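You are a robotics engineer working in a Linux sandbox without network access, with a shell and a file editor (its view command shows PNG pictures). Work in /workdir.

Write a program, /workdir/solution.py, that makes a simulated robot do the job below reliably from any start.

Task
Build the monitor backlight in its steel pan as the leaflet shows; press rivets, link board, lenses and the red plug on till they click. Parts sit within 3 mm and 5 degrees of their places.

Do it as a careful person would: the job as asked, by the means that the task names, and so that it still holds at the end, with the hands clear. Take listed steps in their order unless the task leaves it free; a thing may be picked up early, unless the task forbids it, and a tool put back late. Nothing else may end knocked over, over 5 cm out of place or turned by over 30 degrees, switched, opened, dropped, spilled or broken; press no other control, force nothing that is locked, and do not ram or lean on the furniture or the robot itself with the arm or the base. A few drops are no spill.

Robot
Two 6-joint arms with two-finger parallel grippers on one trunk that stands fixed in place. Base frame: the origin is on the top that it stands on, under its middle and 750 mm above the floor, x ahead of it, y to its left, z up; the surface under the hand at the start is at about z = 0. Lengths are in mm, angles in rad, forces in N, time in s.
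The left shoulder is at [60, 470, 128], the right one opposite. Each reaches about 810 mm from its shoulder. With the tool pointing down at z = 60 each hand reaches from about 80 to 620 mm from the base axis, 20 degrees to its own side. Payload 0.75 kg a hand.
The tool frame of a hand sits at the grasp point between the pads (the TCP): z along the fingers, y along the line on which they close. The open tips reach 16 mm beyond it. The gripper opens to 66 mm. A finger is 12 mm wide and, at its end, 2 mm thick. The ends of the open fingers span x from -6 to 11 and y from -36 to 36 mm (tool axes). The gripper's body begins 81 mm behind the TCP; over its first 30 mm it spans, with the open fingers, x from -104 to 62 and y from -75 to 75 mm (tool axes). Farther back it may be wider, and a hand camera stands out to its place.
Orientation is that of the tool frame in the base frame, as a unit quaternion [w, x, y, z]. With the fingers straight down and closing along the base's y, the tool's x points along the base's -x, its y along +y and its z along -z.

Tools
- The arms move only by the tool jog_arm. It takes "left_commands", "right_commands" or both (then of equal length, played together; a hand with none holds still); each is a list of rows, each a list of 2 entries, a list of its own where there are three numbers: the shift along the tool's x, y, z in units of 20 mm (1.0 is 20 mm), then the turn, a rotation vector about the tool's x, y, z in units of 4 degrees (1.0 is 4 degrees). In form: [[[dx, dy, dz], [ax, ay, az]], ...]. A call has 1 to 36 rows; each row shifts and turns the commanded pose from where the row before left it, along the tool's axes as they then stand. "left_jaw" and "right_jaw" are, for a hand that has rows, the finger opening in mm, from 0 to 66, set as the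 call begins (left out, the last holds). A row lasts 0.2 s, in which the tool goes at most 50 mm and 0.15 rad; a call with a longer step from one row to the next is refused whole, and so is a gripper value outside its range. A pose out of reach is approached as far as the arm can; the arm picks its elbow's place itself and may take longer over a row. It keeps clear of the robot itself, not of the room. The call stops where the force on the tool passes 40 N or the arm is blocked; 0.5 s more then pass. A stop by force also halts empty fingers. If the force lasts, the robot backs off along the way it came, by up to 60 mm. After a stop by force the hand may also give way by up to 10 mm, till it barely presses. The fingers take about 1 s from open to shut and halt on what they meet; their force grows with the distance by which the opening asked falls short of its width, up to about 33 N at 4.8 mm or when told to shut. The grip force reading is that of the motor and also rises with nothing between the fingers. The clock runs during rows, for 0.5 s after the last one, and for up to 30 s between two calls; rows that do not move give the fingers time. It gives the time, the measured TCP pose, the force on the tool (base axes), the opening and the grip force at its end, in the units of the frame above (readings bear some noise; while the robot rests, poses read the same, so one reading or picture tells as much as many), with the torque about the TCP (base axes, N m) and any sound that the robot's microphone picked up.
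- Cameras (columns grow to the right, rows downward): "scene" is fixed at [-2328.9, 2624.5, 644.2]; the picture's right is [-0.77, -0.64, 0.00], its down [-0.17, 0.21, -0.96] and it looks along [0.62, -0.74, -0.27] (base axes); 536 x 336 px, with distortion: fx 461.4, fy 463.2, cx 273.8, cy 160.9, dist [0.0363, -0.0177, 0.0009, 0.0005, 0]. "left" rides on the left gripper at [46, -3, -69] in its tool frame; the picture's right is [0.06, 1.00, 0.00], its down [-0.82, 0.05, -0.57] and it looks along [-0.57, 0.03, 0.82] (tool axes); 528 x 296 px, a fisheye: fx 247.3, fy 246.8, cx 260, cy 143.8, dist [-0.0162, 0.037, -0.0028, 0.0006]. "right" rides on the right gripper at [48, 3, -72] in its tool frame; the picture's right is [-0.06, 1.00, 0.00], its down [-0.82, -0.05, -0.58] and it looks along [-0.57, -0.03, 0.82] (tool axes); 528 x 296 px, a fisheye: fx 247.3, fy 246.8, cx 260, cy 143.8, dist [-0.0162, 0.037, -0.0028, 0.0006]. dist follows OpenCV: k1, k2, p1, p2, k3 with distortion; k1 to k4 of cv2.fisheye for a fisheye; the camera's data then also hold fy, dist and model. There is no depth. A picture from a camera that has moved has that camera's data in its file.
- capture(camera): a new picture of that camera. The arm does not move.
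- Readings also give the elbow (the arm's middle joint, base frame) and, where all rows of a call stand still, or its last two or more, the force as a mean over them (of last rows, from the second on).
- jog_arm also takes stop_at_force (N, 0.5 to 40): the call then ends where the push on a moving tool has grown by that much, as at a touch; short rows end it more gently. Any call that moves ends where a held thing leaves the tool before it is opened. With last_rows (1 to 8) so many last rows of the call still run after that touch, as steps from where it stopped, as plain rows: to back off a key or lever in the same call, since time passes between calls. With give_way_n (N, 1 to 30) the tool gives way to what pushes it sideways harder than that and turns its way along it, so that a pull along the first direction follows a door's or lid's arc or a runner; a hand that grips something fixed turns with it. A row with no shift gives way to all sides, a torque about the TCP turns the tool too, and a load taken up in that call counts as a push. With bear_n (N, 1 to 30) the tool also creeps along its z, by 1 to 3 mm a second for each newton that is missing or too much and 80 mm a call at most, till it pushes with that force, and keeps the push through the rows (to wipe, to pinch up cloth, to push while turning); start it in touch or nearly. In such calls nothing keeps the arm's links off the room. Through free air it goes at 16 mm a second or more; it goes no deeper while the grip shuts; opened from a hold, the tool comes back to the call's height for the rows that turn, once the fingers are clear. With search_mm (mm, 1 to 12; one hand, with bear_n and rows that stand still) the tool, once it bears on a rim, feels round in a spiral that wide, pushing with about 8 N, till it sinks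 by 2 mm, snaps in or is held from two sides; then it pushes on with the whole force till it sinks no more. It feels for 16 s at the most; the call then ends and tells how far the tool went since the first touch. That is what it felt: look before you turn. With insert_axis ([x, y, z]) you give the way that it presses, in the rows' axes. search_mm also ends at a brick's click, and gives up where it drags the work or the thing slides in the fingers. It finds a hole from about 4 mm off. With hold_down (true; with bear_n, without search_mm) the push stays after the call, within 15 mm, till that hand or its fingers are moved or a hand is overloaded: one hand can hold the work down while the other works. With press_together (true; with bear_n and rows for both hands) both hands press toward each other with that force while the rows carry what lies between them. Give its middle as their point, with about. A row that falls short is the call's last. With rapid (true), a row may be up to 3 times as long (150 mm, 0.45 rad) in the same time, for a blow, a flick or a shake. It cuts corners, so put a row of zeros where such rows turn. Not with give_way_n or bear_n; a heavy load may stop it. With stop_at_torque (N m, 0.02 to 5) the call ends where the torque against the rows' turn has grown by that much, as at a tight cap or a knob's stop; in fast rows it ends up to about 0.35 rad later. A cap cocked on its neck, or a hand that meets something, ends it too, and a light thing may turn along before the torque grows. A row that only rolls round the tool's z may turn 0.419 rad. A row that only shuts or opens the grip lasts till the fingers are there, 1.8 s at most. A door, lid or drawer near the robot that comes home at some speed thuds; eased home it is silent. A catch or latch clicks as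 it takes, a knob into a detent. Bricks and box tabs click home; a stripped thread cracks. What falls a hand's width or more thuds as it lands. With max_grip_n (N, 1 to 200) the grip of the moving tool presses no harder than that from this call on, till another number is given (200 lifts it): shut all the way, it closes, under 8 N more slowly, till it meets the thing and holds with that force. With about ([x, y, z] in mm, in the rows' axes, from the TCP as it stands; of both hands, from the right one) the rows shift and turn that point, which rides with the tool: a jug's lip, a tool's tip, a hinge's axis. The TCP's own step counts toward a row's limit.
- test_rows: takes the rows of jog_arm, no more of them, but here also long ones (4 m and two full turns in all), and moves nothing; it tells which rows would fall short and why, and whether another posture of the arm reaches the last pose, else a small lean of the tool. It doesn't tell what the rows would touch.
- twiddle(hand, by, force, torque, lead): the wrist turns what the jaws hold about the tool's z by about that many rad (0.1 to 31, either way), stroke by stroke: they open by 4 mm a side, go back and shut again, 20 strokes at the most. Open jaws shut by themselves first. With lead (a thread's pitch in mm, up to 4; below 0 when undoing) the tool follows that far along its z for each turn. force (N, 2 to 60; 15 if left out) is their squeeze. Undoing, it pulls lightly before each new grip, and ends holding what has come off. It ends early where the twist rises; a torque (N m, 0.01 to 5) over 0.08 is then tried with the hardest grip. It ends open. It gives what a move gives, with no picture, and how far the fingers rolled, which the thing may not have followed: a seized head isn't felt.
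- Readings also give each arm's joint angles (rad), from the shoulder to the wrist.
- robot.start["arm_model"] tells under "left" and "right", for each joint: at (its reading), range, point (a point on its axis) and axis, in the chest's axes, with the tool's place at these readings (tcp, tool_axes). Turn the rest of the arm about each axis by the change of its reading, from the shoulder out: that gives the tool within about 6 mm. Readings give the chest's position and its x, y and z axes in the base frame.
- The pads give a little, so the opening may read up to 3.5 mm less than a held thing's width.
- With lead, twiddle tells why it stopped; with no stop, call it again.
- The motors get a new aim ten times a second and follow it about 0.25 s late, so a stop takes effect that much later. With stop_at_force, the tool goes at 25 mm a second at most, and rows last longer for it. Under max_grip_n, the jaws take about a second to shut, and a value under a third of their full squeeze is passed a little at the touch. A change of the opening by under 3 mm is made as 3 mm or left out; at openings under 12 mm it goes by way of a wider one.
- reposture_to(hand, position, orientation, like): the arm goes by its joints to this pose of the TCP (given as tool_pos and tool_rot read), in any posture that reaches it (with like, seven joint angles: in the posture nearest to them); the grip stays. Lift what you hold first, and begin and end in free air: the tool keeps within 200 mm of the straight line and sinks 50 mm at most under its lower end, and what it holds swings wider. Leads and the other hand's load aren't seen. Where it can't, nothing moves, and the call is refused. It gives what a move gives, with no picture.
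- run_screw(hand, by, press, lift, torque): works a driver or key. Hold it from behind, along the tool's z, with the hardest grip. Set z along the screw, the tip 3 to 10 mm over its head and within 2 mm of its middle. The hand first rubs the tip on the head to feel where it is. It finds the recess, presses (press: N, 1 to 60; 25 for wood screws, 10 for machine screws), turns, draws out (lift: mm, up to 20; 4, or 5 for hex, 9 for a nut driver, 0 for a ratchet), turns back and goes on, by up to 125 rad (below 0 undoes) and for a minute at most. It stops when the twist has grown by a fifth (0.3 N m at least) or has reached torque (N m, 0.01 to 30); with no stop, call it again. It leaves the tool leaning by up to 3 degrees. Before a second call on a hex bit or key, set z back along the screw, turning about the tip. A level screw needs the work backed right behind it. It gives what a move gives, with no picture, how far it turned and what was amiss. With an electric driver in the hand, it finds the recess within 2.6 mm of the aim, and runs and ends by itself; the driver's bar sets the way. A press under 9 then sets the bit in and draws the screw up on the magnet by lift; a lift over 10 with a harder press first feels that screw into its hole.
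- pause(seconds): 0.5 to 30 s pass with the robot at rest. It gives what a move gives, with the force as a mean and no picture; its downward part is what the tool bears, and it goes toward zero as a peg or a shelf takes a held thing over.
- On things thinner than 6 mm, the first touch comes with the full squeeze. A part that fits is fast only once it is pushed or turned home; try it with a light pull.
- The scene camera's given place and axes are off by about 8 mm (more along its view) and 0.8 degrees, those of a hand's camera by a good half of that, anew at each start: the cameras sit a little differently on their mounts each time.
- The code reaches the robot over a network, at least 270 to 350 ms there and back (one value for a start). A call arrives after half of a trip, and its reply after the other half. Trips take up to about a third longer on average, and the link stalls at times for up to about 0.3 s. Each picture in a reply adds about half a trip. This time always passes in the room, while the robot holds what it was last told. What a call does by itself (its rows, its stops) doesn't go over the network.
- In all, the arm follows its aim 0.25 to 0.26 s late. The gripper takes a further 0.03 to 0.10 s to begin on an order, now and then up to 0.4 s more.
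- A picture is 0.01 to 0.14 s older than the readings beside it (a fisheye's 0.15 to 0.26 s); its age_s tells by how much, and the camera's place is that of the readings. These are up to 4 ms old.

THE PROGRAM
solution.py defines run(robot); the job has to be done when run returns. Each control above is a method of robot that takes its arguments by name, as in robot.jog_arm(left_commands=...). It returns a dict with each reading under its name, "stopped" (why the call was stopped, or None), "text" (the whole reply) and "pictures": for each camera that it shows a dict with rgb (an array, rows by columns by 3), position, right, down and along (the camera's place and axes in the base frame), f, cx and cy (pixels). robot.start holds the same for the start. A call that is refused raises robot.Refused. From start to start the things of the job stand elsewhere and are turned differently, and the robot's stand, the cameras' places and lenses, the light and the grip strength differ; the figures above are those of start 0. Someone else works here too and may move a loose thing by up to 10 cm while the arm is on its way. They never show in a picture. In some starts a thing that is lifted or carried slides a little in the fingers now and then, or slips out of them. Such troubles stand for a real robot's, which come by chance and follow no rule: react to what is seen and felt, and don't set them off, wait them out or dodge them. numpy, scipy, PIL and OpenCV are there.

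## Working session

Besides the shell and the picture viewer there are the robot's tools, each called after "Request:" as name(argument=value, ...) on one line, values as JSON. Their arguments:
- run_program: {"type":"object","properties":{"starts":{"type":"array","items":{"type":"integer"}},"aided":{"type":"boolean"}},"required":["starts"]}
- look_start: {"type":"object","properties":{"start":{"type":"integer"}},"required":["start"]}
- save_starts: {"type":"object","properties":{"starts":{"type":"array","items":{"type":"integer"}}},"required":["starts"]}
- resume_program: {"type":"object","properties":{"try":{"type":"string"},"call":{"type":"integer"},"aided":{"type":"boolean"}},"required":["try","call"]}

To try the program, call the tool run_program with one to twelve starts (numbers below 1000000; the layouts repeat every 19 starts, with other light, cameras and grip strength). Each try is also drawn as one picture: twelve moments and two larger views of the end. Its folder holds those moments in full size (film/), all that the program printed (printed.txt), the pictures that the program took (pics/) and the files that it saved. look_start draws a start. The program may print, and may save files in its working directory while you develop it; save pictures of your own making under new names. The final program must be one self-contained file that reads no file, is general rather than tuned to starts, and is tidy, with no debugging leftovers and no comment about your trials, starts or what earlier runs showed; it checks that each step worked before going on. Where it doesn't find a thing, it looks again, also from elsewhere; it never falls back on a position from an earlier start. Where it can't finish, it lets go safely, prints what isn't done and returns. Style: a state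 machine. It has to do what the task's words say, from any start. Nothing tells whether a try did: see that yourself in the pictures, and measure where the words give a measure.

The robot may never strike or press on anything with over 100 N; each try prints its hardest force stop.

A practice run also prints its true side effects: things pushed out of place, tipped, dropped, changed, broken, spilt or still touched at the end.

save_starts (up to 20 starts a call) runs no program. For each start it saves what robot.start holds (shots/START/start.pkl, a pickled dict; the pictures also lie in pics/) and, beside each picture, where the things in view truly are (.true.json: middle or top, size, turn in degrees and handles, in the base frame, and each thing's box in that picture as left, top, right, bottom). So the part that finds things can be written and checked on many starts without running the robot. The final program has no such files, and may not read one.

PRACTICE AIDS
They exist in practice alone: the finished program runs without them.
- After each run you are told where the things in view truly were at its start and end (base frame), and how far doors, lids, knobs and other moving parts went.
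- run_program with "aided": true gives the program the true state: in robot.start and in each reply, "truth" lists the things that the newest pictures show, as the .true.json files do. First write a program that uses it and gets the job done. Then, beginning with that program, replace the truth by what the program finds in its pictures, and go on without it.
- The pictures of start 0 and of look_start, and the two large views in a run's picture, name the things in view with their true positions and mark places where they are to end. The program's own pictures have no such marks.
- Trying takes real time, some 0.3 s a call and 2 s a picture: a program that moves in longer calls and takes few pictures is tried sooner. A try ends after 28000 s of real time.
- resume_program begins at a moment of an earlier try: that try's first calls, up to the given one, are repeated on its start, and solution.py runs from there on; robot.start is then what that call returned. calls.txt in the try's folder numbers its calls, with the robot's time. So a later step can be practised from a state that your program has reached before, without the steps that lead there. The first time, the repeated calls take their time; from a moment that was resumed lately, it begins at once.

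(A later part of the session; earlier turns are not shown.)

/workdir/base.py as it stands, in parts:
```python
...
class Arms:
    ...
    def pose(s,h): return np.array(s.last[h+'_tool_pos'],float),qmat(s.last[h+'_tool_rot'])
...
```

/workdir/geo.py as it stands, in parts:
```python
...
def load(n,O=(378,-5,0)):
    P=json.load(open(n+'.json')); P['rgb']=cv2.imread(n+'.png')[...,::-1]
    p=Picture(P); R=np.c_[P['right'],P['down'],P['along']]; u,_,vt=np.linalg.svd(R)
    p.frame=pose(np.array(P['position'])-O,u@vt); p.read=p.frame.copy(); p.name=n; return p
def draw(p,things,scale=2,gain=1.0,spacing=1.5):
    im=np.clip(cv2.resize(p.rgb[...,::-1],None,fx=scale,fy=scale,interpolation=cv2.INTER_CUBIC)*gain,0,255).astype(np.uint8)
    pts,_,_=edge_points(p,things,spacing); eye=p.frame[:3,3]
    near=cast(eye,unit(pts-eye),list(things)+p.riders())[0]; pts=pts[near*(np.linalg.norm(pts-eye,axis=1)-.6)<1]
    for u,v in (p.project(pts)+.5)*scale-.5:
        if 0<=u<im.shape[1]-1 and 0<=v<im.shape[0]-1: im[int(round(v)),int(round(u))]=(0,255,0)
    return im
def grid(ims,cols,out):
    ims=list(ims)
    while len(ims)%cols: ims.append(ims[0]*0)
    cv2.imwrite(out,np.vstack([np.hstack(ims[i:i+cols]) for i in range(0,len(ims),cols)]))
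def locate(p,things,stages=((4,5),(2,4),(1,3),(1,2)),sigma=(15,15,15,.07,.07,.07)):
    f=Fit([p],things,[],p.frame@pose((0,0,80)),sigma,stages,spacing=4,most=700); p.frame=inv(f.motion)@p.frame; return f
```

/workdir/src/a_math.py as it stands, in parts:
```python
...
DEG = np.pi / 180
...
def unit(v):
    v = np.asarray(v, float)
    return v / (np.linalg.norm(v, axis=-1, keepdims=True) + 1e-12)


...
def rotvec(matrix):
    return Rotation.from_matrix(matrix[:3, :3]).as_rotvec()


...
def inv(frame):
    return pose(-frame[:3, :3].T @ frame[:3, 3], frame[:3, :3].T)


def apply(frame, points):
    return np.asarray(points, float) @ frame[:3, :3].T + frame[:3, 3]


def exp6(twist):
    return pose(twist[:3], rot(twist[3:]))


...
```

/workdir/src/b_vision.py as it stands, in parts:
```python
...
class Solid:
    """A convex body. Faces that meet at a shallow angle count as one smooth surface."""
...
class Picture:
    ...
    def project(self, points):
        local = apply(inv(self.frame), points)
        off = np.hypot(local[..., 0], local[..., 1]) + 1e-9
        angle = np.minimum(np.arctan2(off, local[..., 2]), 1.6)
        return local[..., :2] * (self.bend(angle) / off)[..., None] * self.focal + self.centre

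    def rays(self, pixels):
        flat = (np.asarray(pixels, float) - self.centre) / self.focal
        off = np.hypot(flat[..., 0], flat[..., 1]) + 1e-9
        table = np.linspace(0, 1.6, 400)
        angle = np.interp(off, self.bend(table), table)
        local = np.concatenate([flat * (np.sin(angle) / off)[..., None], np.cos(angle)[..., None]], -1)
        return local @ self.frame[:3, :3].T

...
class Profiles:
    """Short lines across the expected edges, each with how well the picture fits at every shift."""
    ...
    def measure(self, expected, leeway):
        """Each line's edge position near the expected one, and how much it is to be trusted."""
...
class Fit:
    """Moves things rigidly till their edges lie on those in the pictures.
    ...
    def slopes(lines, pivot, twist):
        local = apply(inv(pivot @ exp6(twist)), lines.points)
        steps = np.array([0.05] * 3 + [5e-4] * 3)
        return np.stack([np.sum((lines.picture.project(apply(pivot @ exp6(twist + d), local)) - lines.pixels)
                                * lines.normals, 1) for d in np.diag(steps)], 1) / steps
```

View /workdir/v/a.png

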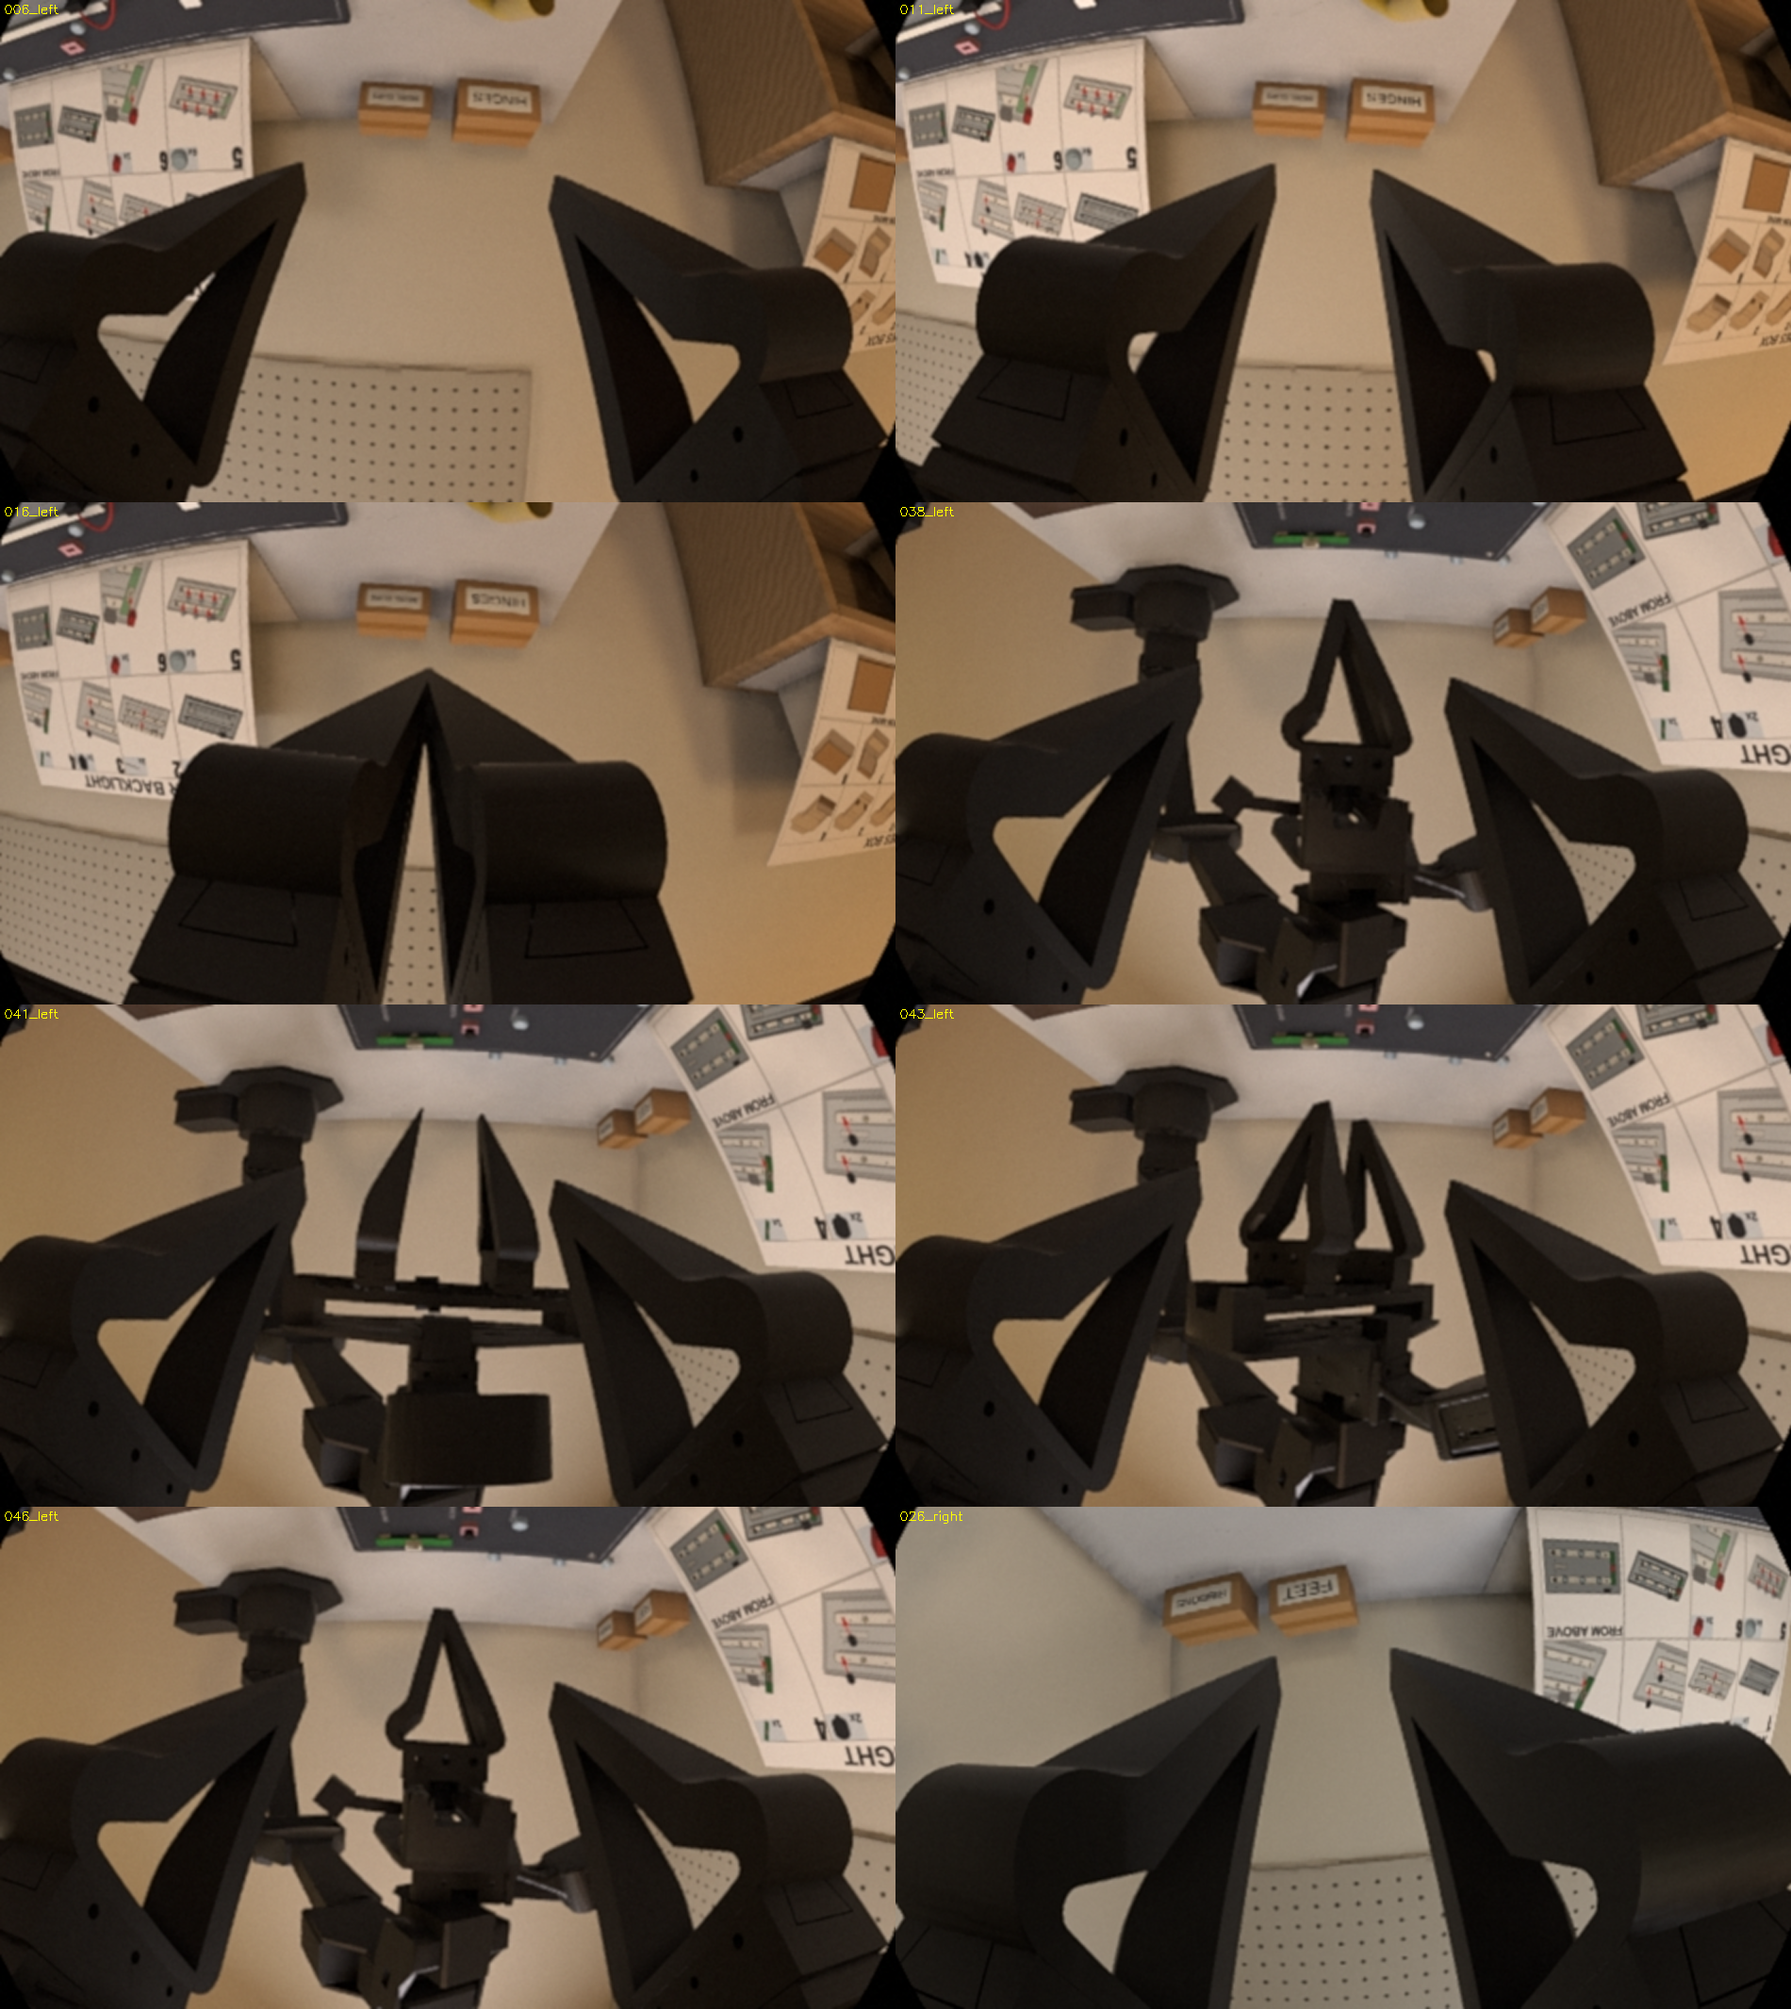

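```bash
cd /workdir; cat > t3.py <<'EOF'
from geo import *
p=load('runs/005_start0/pics/006_left')
def mount(h):
    s=1 if h=='left' else -1
    al=unit([-0.5742,0.0345*s,0.818]); r=np.array([0.0602*s,0.998,0]); r=unit(r-al*(r@al)); return np.c_[r,np.cross(al,r),al]
p.frame=pose((0,0,0),mount('left'))
k=1.724
pts={'A':[(306,167),(566,179),(1296,167),(1396,172)],'B':[(311,197),(558,210),(1297,200),(1393,205)],
'holeapex':[(281,224),(584,238),(1284,222),(1408,235)],'holefar':[(201,471),(645,492),(1215,491),(1447,505)],
'notch':[(160,255),(695,280),(1195,262),(1468,275)],'holenotch':[(168,319),(686,344),(1203,334),(1468,350)],
'lumpout':[(40,236),(820,272),(1050,240),(1625,268)],'lumpbase':[(0,345),(858,375),(1000,360),(1672,390)],'screw':[(95,411),(749,441),(1141,443),(1518,462)]}
for n,v in pts.items():
    uv=(np.array(v,float)-[[0,0],[0,0],[910,0],[910,0]]+.5)/k-.5; r=p.rays(uv)
    A=[];b=[]
    for ri,s,w in zip(r,(-1,1,-1,1),(33,33,12.5,12.5)):
        P=np.eye(3)-np.outer(ri,ri); M=np.array([[1,0,0,0],[0,s,0,1],[0,0,1,0.]]); A.append(P@M); b.append(-P@[0,s*w,0])
    x,res,_,_=np.linalg.lstsq(np.vstack(A),np.hstack(b),rcond=None); print(n,x,res)
exec(open('/workdir/base.py').read())
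for run in ('005_start12','005_start0'):
  L=pickle.load(open(f'/workdir/runs/{run}/log.pkl','rb'))
  for i,(k,h,p,R,r) in enumerate(L):
    ex=[x for x in r if not x.startswith(('left_','right_','chest','left joints','right joints')) and x not in('stopped','text','clock','pictures','taken','truth')]
    if ex or r['stopped']: print(run,i,h,p,r['stopped'],[(x,r[x]) for x in ex])
  print([(r['left_grip_width'],r['left_gripper_force']) for k,h,p,R,r in L[:14] if k=='jog'])
EOF
python3 t3.py
```

```text
A [-43.43  -0.26  94.86  -0.48] [0.16]
B [-53.59   0.01  96.81  -0.39] [0.04]
holeapex [-48.87   0.79  76.39  -0.13] [1.89]
holefar [-70.36   7.19  26.23  -0.31] [0.43]
notch [-32.1    4.77  40.87  -1.31] [0.29]
holenotch [-41.21   5.16  36.91  -0.56] [0.15]
lumpout [-25.47  21.99  34.76  -0.82] [0.13]
lumpbase [-35.07  27.83  22.7    0.15] [1.38]
screw [-41.2    8.11  19.56  -0.64] [0.01]
005_start12 14 right [ 330. -400.  250.] stopped in row 5 (right hand): the arm was blocked (upper arm on something outside); the commanded pose is now the measured one [('the right upper arm leant on something, up to 59 N', ''), ('hardest press of base, trunk or arm so far', '58 N'), ('stops so far', 1), ('stopped in row 5 (right hand)', 'the arm was blocked (upper arm on something outside); the commanded pose is now the measured one')]
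005_start12 15 right [ 330. -400.  250.] None [('the right upper arm leant on something, up to 17 N', ''), ('hardest press of base, trunk or arm so far', '58 N'), ('stops so far', 1)]
005_start12 17 right [ 330. -400.  250.] None [('hardest press of base, trunk or arm so far', '58 N'), ('stops so far', 1)]
005_start12 19 right [ 330. -400.  250.] None [('hardest press of base, trunk or arm so far', '58 N'), ('stops so far', 1)]
005_start12 21 right [ 330. -400.  250.] None [('the right upper arm leant on something, up to 4 N', ''), ('hardest press of base, trunk or arm so far', '58 N'), ('stops so far', 1)]
005_start12 23 right [ 330. -400.  250.] None [('hardest press of base, trunk or arm so far', '58 N'), ('stops so far', 1)]
005_start12 25 right [ 289. -300.  200.] None [('hardest press of base, trunk or arm so far', '58 N'), ('stops so far', 1)]
005_start12 26 right [ 330. -150.  200.] None [('hardest press of base, trunk or arm so far', '58 N'), ('stops so far', 1)]
005_start12 27 left [330.  60. 250.] None [('hardest press of base, trunk or arm so far', '58 N'), ('stops so far', 1)]
005_start12 28 right [330. -50. 200.] None [('right hand out of reach, approached as far as the arm can', 'row 3 (row 3: joint 5 at its end (1 is at the shoulder); short by 20.0 mm and 0.0 rad)'), ('hardest press of base, trunk or arm so far', '58 N'), ('stops so far', 1)]
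005_start12 30 right [330. -50. 200.] stopped in row 9 (right hand): the arm was blocked (hand on the other arm); the commanded pose is now the measured one [('hardest press of base, trunk or arm so far', '58 N'), ('stops so far', 2), ('stopped in row 9 (right hand)', 'the arm was blocked (hand on the other arm); the commanded pose is now the measured one')]
005_start12 32 right [330. -50. 200.] None [('hardest press of base, trunk or arm so far', '58 N'), ('stops so far', 2)]
005_start12 34 right [330. -50. 200.] stopped in row 7 (right hand): the arm was blocked (hand on the other arm); the commanded pose is now the measured one [('hardest press of base, trunk or arm so far', '58 N'), ('stops so far', 3), ('stopped in row 7 (right hand)', 'the arm was blocked (hand on the other arm); the commanded pose is now the measured one')]
005_start12 36 right [ 289. -300.  200.] None [('hardest press of base, trunk or arm so far', '58 N'), ('stops so far', 3)]
005_start12 37 left [289. 300. 200.] None [('hardest press of base, trunk or arm so far', '58 N'), ('stops so far', 3)]
005_start12 38 left [292.95 181.3  113.04] None [('hardest press of base, trunk or arm so far', '58 N'), ('stops so far', 3)]
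005_start12 40 left [324.29  35.46 116.4 ] None [('hardest press of base, trunk or arm so far', '58 N'), ('stops so far', 3)]
005_start12 42 left [361.97 196.17  96.53] None [('hardest press of base, trunk or arm so far', '58 N'), ('stops so far', 3)]
005_start12 44 left [253.85  77.17  94.81] None [('hardest press of base, trunk or arm so far', '58 N'), ('stops so far', 3)]
005_start12 46 left [390.48 226.16 123.27] None [('hardest press of base, trunk or arm so far', '58 N'), ('stops so far', 3)]
005_start12 48 left [375.6   77.75 120.74] None [('hardest press of base, trunk or arm so far', '58 N'), ('stops so far', 3)]
005_start12 50 left [301.45 134.66 123.43] None [('hardest press of base, trunk or arm so far', '58 N'), ('stops so far', 3)]
005_start12 52 left [263.29 182.98 102.62] None [('hardest press of base, trunk or arm so far', '58 N'), ('stops so far', 3)]
005_start12 54 left [367.82 168.19 118.45] None [('hardest press of base, trunk or arm so far', '58 N'), ('stops so far', 3)]
005_start12 56 left [256.1   40.78 112.3 ] None [('hardest press of base, trunk or arm so far', '58 N'), ('stops so far', 3)]
005_start12 58 left [348.64  88.9  117.78] None [('hardest press of base, trunk or arm so far', '58 N'), ('stops so far', 3)]
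005_start12 60 left [280.89 233.01 107.04] None [('hardest press of base, trunk or arm so far', '58 N'), ('stops so far', 3)]
005_start12 62 left [340.34 115.64 126.69] None [('hardest press of base, trunk or arm so far', '58 N'), ('stops so far', 3)]
005_start12 64 left [290.27  69.31 100.87] None [('hardest press of base, trunk or arm so far', '58 N'), ('stops so far', 3)]
005_start12 66 left [313.03  19.18 104.7 ] None [('hardest press of base, trunk or arm so far', '58 N'), ('stops so far', 3)]
005_start12 68 left [296.47  16.44  86.1 ] None [('hardest press of base, trunk or arm so far', '58 N'), ('stops so far', 3)]
005_start12 70 left [268.63  31.26 106.52] None [('hardest press of base, trunk or arm so far', '58 N'), ('stops so far', 3)]
005_start12 72 left [259.88 100.52 117.14] None [('hardest press of base, trunk or arm so far', '58 N'), ('stops so far', 3)]
005_start12 74 left [386.43  99.74  92.11] None [('hardest press of base, trunk or arm so far', '58 N'), ('stops so far', 3)]
005_start12 76 left [273.87  50.27 102.66] None [('hardest press of base, trunk or arm so far', '58 N'), ('stops so far', 3)]
005_start12 78 left [271.83  84.71  91.49] None [('hardest press of base, trunk or arm so far', '58 N'), ('stops so far', 3)]
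005_start12 80 left [332.37 102.47  94.04] None [('hardest press of base, trunk or arm so far', '58 N'), ('stops so far', 3)]
005_start12 82 left [398.03 125.86 104.59] None [('hardest press of base, trunk or arm so far', '58 N'), ('stops so far', 3)]
005_start12 84 left [357.78 212.05  85.28] None [('hardest press of base, trunk or arm so far', '58 N'), ('stops so far', 3)]
005_start12 86 left [277.28 109.73 116.19] None [('hardest press of base, trunk or arm so far', '58 N'), ('stops so far', 3)]
005_start12 88 left [384.01 206.37  86.91] None [('hardest press of base, trunk or arm so far', '58 N'), ('stops so far', 3)]
005_start12 90 left [289. 300. 200.] None [('hardest press of base, trunk or arm so far', '58 N'), ('stops so far', 3)]
005_start12 91 right [295.14  46.57 112.26] None [('right hand out of reach, approached as far as the arm can', 'row 8 (row 8: the arm is stretched; short by 24.0 mm and 0.017 rad)'), ('hardest press of base, trunk or arm so far', '58 N'), ('stops so far', 3)]
005_start12 93 right [252.07 -64.37 129.14] None [('hardest press of base, trunk or arm so far', '58 N'), ('stops so far', 3)]
005_start12 95 right [397.67 -94.86  91.26] None [('hardest press of base, trunk or arm so far', '58 N'), ('stops so far', 3)]
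005_start12 97 right [401.49 -81.53 116.63] None [('hardest press of base, trunk or arm so far', '58 N'), ('stops so far', 3)]
005_start12 99 right [280.46  52.46 105.61] None [('right hand out of reach, approached as far as the arm can', 'row 17 (row 17: the arm is stretched; short by 9.0 mm and 0.105 rad)'), ('hardest press of base, trunk or arm so far', '58 N'), ('stops so far', 3)]
005_start12 101 right [304.25 -76.72 112.58] None [('hardest press of base, trunk or arm so far', '58 N'), ('stops so far', 3)]
005_start12 103 right [ 282.41 -105.7   116.56] None [('hardest press of base, trunk or arm so far', '58 N'), ('stops so far', 3)]
005_start12 105 right [289.82 -80.86  97.08] None [('hardest press of base, trunk or arm so far', '58 N'), ('stops so far', 3)]
005_start12 107 right [367.87 -99.23  93.95] None [('hardest press of base, trunk or arm so far', '58 N'), ('stops so far', 3)]
005_start12 109 right [ 277.7  -105.08  113.03] None [('hardest press of base, trunk or arm so far', '58 N'), ('stops so far', 3)]
005_start12 111 right [324.03 -48.18  99.98] None [('hardest press of base, trunk or arm so far', '58 N'), ('stops so far', 3)]
005_start12 113 right [367.97  69.62  93.34] None [('hardest press of base, trunk or arm so far', '58 N'), ('stops so far', 3)]
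005_start12 115 right [248.12 -22.61 112.63] None [('hardest press of base, trunk or arm so far', '58 N'), ('stops so far', 3)]
005_start12 117 right [311.59  10.51 113.53] None [('hardest press of base, trunk or arm so far', '58 N'), ('stops so far', 3)]
005_start12 119 right [379.33 -35.84 106.77] None [('hardest press of base, trunk or arm so far', '58 N'), ('stops so far', 3)]
005_start12 121 right [253.31 -96.81  90.53] None [('hardest press of base, trunk or arm so far', '58 N'), ('stops so far', 3)]
005_start12 123 right [301.96 -47.93 119.9 ] None [('hardest press of base, trunk or arm so far', '58 N'), ('stops so far', 3)]
005_start12 125 right [347.71 -95.18 106.26] None [('hardest press of base, trunk or arm so far', '58 N'), ('stops so far', 3)]
005_start12 127 right [362.5  -38.76  90.83] None [('hardest press of base, trunk or arm so far', '58 N'), ('stops so far', 3)]
005_start12 129 right [325.29 -32.11 107.54] None [('hardest press of base, trunk or arm so far', '58 N'), ('stops so far', 3)]
005_start12 131 right [ 315.06 -106.9   122.3 ] None [('hardest press of base, trunk or arm so far', '58 N'), ('stops so far', 3)]
005_start12 133 right [ 299.33 -139.28   97.02] None [('hardest press of base, trunk or arm so far', '58 N'), ('stops so far', 3)]
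005_start12 135 right [ 271.01 -136.53   91.91] None [('hardest press of base, trunk or arm so far', '58 N'), ('stops so far', 3)]
005_start12 137 right [348.79 -37.25  89.02] None [('hardest press of base, trunk or arm so far', '58 N'), ('stops so far', 3)]
005_start12 139 right [ 323.54 -111.21   97.92] None [('hardest press of base, trunk or arm so far', '58 N'), ('stops so far', 3)]
005_start12 141 right [275.12  59.4   94.51] None [('hardest press of base, trunk or arm so far', '58 N'), ('stops so far', 3)]
005_start12 143 right [ 289. -300.  200.] None [('hardest press of base, trunk or arm so far', '58 N'), ('stops so far', 3)]
[(66.1, 0.1), (66.1, 0.1), (66.1, 0.1), (66.1, 0.1), (45.0, 0.1), (25.0, 0.1), (12.1, 0.1), (0.0, 25.4), (65.9, 0.1)]
[(65.9, 0.0), (65.9, 0.1), (65.9, 0.0), (65.9, 0.1), (45.1, 0.2), (25.0, 0.0), (12.2, 0.1), (0.0, 25.9), (65.9, 0.1)]
```

```bash
cd /workdir
cat >> geo.py <<'EOF'
def mount(h):
    s=1 if h=='left' else -1
    al=unit([-0.5742,0.0345*s,0.818]); r=np.array([0.0602*s,0.998,0]); r=unit(r-al*(r@al)); return np.c_[r,np.cross(al,r),al]
F0=dict(xt=5,zt=0,y0=0,t0=1,xa=13.3,xb=-18.6,yi=3.5,yo=16)
def fingers(g,w):
    g=type('G',(),g); S=[]
    for s in (-1,1):
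        def P(pts): return [(x,s*(y+w/2),z) for x,y,z in pts]
        mid=[(x,y,-40) for x in (g.xa,g.xb) for y in (g.yi,g.yo)]
        S.append(Solid(P([(x,y,z) for x,z in ((g.xt,g.zt),(-g.xt,-g.zt)) for y in (g.y0,g.y0+g.t0)]+mid),'finger'))
        S.append(Solid(P(mid+[(x,y,z) for x,z in ((19,-56),(-31,-71)) for y in (5,24)]),'finger',False))
        S.append(Solid(P([(x,y,z) for x,z in ((18,-51),(25,-55),(28,-62),(25,-70),(16,-100),(-30,-100),(-31,-71)) for y in (5,27)]),'finger',False))
        S.append(Solid(P([(x,y,z) for x in (16,-28) for y in (7,42) for z in (-72,-110)]),'finger',False))
    return S
def bundle(pics,group,build,g,names,sigma,rounds=4,reach=2,verbose=True,pivot=None,gs=2.0):
    """pics[i].frame is adjusted (per group), g too."""
    ng=max(group)+1; n=len(names); g=dict(g); acc=np.zeros(n+6*ng)
    for it in range(rounds):
        cache={}
        def B(gg,key,i):
            k=(key,getattr(pics[i],'key',0))
            if k not in cache: cache[k]=build(gg,pics[i])
            return cache[k]
        Ls=[];Js=[]
        for i,p in enumerate(pics):
            th=B(g,None,i); L=Profiles(p,th,getattr(p,'fixed',[]),reach,3,900); J=np.zeros((len(L.points),n+6*ng))
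            piv=p.frame@pose((0,0,80)); J[:,n+6*group[i]:n+6*group[i]+6]=Fit.slopes(L,piv,np.zeros(6))
            src=L.source; keys=src[:,2]*1000+src[:,3]
            for j,nm in enumerate(names):
                t2=B({**g,nm:g[nm]+0.004},nm,i); pts=L.points.copy()
                for kk in np.unique(keys):
                    m=keys==kk; so,pl=t2[int(kk//1000)]; so=so[int(kk%1000)]
                    pts[m]=apply(pl,so.points[src[m,0].astype(int)]*(1-src[m,4:5])+so.points[src[m,1].astype(int)]*src[m,4:5])
                J[:,j]=np.sum((p.project(pts)-L.pixels)*L.normals,1)/0.004
            Ls.append(L);Js.append(J)
        J=np.vstack(Js); x=np.zeros(J.shape[1]); pr=np.r_[np.full(n,1/gs**2),np.tile(1/np.array(sigma)**2,ng)]
        for lee in np.geomspace(0.6*reach,0.4,5):
            f,w=np.hstack([L.measure(j@x,lee) for L,j in zip(Ls,Js)]); w=w/5
            H=J.T@(J*w[:,None])+np.diag(pr); x=np.linalg.solve(H,J.T@(w*f)-pr*np.r_[np.zeros(n),acc[n:]])
        acc+=x
        for j,nm in enumerate(names): g[nm]=g[nm]+x[j]
        for i,p in enumerate(pics):
            piv=p.frame@pose((0,0,80)); p.frame=piv@inv(exp6(x[n+6*group[i]:][:6]))@inv(piv)@p.frame
        r=f-J@x
        if verbose: print('rms',round(np.sqrt(np.sum(w*r*r)/w.sum()),3),'wsum',round(w.sum()),'misfit',np.median(np.hstack([L.misfit.min(1) for L in Ls])).round(2))
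    sd=np.sqrt(np.diag(np.linalg.inv(H)))
    if verbose: print(' '.join(f'{nm}={g[nm]:.2f}({sd[j]:.2f})' for j,nm in enumerate(names)))
    return g
EOF
cat > t4.py <<'EOF'
from geo import *
pics=[];group=[]
for gi,(run,h) in enumerate([('005_start0','left'),('005_start0','right'),('005_start12','left'),('005_start12','right')]):
    fs=sorted(glob.glob(f'runs/{run}/pics/*{h}.png'))[1:5]; ps=[]
    for f,w in zip(fs,(66,45,25,12.1)):
        p=load(f[:-4]); p.key=w; p.frame=pose((48,0,-88),mount(h)); ps.append(p)
    p=ps[0]; best=None
    for d in (-10,0,10):
        p.frame=pose((48,0,-88),mount(h))@pose((0,0,d))
        f=locate(p,[(fingers(F0,66),np.eye(4))],sigma=(6,6,6,.003,.003,.003))
        if best is None or f.support>best[0]: best=(f.support,p.frame)
    print(best[0],best[1][:3,3])
    for p in ps: p.frame=best[1]; pics.append(p); group.append(gi)
g=bundle(pics,group,lambda g,p:[(fingers(g,p.key),np.eye(4))],F0,list(F0),(5,5,5,.008,.008,.008),6,3)
for p in pics[::4]: print(p.frame[:3,3],rotvec(mount(p.name.split('_')[-1]).T@p.frame[:3,:3])/DEG)
pickle.dump((g,[p.frame for p in pics[::4]]),open('fing.pkl','wb'))
grid([draw(p,[([Solid(s.points,'finger') for s in fingers(g,p.key)],np.eye(4))],1.7,1.5) for p in (pics[0],pics[3],pics[6],pics[8])],2,'v/a.png')
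EOF
python3 t4.py
```

```text
0.6417910447761194 [ 48.68   0.39 -98.04]
0.2558139534883721 [ 40.26   2.72 -77.4 ]
0.5932203389830508 [ 47.    -5.01 -88.79]
0.599290780141844 [ 50.95  -1.92 -90.75]
rms 0.206 wsum 6717 misfit 7.21
rms 0.195 wsum 6951 misfit 7.24
rms 0.187 wsum 7219 misfit 7.15
rms 0.181 wsum 7374 misfit 7.1
rms 0.178 wsum 7446 misfit 7.03
rms 0.176 wsum 7483 misfit 7.04
xt=5.00(0.04) zt=-0.23(0.13) y0=-0.00(0.02) t0=1.58(0.07) xa=12.52(0.14) xb=-19.55(0.13) yi=3.93(0.02) yo=19.06(0.08)
[ 48.59   0.52 -97.79] [0.41 0.06 0.09]
[ 40.65   1.41 -77.68] [-1.01  0.94  0.1 ]
[ 47.1   -5.   -88.53] [0.26 0.15 0.02]
[ 50.81  -1.44 -90.4 ] [ 0.94 -0.45  0.38]
```

View /workdir/v/a.png

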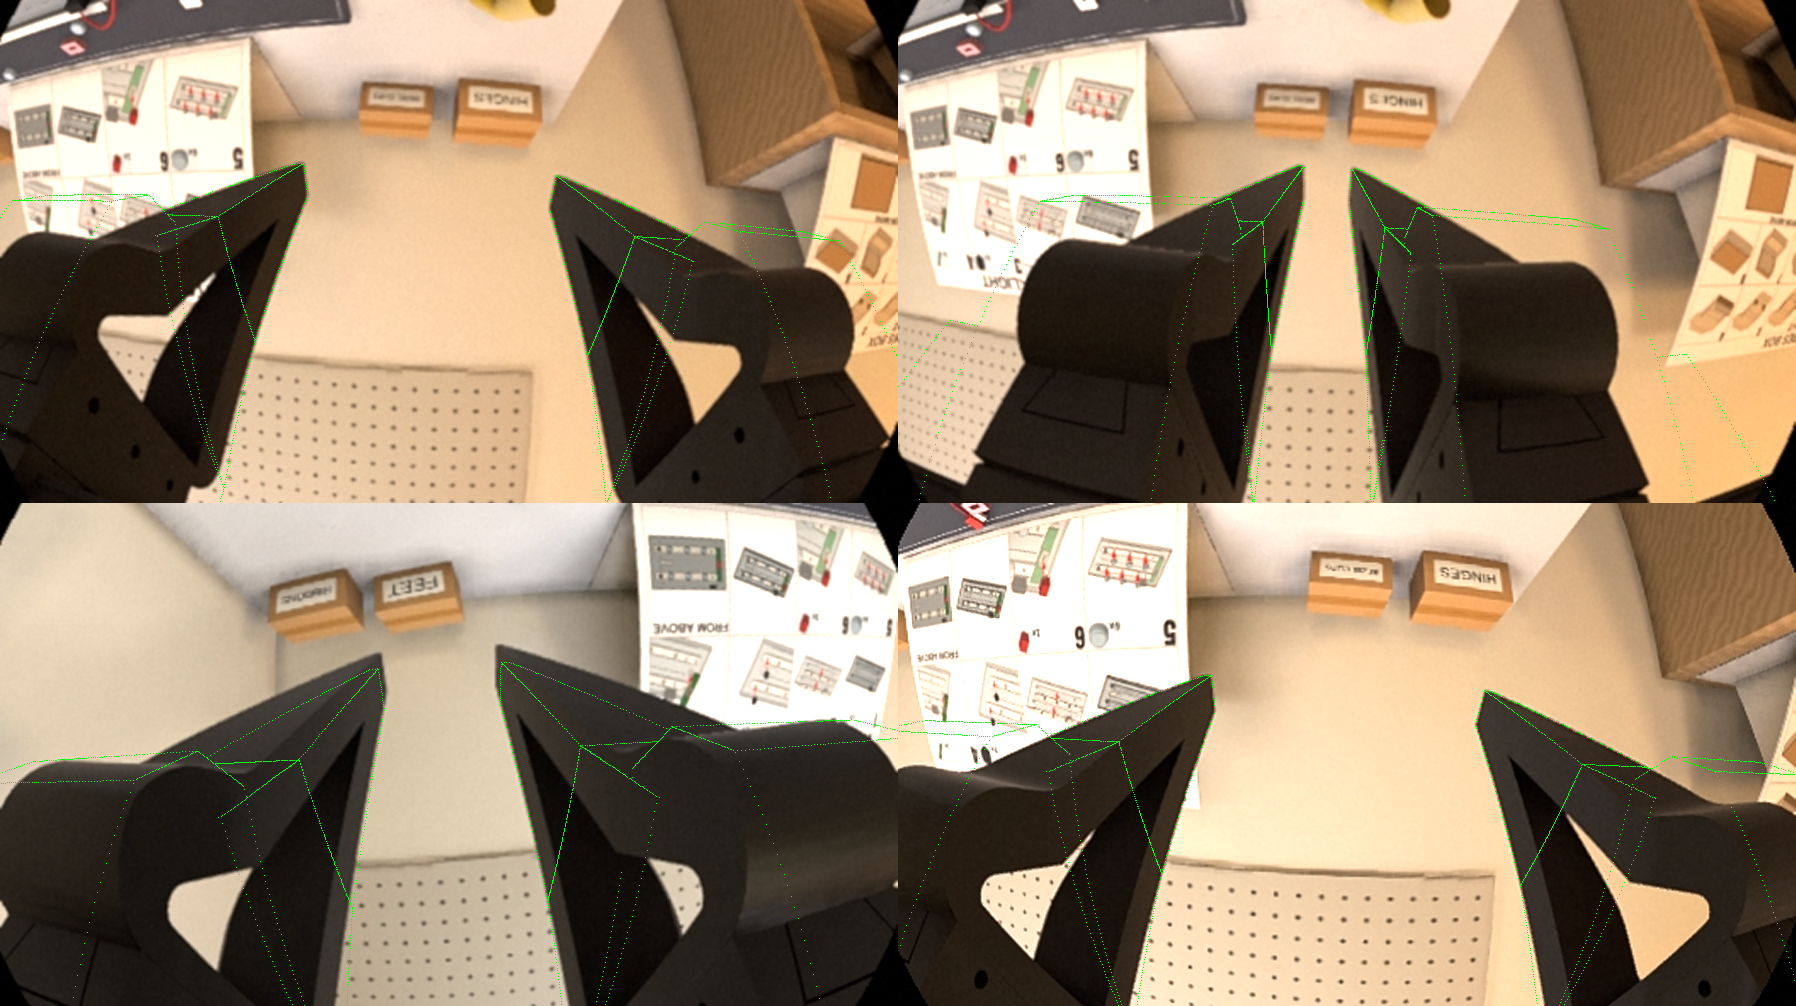

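```bash
cd /workdir && ls -la && wc -l base.py geo.py src/*.py
```

```text
total 88
drwxr-xr-x  8 agent agent 4096 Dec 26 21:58 .
drwxr-xr-x 22 root  root  4096 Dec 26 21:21 ..
-rw-r--r--  1 agent agent 4168 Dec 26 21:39 base.py
-rw-r--r--  1 agent agent  535 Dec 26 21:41 crop.py
-rw-r--r--  1 agent agent  971 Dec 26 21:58 fing.pkl
-rw-r--r--  1 agent agent 7219 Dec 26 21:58 geo.py
-rw-r--r--  1 agent agent  649 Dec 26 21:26 mont.py
drwxr-xr-x  2 agent agent 4096 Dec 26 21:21 pics
drwxr-xr-x  7 agent agent 4096 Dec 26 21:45 runs
drwxr-xr-x 21 agent agent 4096 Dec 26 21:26 shots
-rw-r--r--  1 agent agent 5915 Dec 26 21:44 solution.py
drwxr-xr-x  2 agent agent 4096 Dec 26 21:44 src
drwxr-xr-x  3 agent agent 4096 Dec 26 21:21 start0
-rw-r--r--  1 agent agent 1108 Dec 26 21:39 t1.py
-rw-r--r--  1 agent agent  388 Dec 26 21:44 t2.py
-rw-r--r--  1 agent agent 1642 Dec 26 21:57 t3.py
-rw-r--r--  1 agent agent 1114 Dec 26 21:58 t4.py
drwxr-xr-x  2 agent agent 4096 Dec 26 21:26 v
   78 base.py
  102 geo.py
   60 src/a_math.py
  277 src/b_vision.py
  517 total
```

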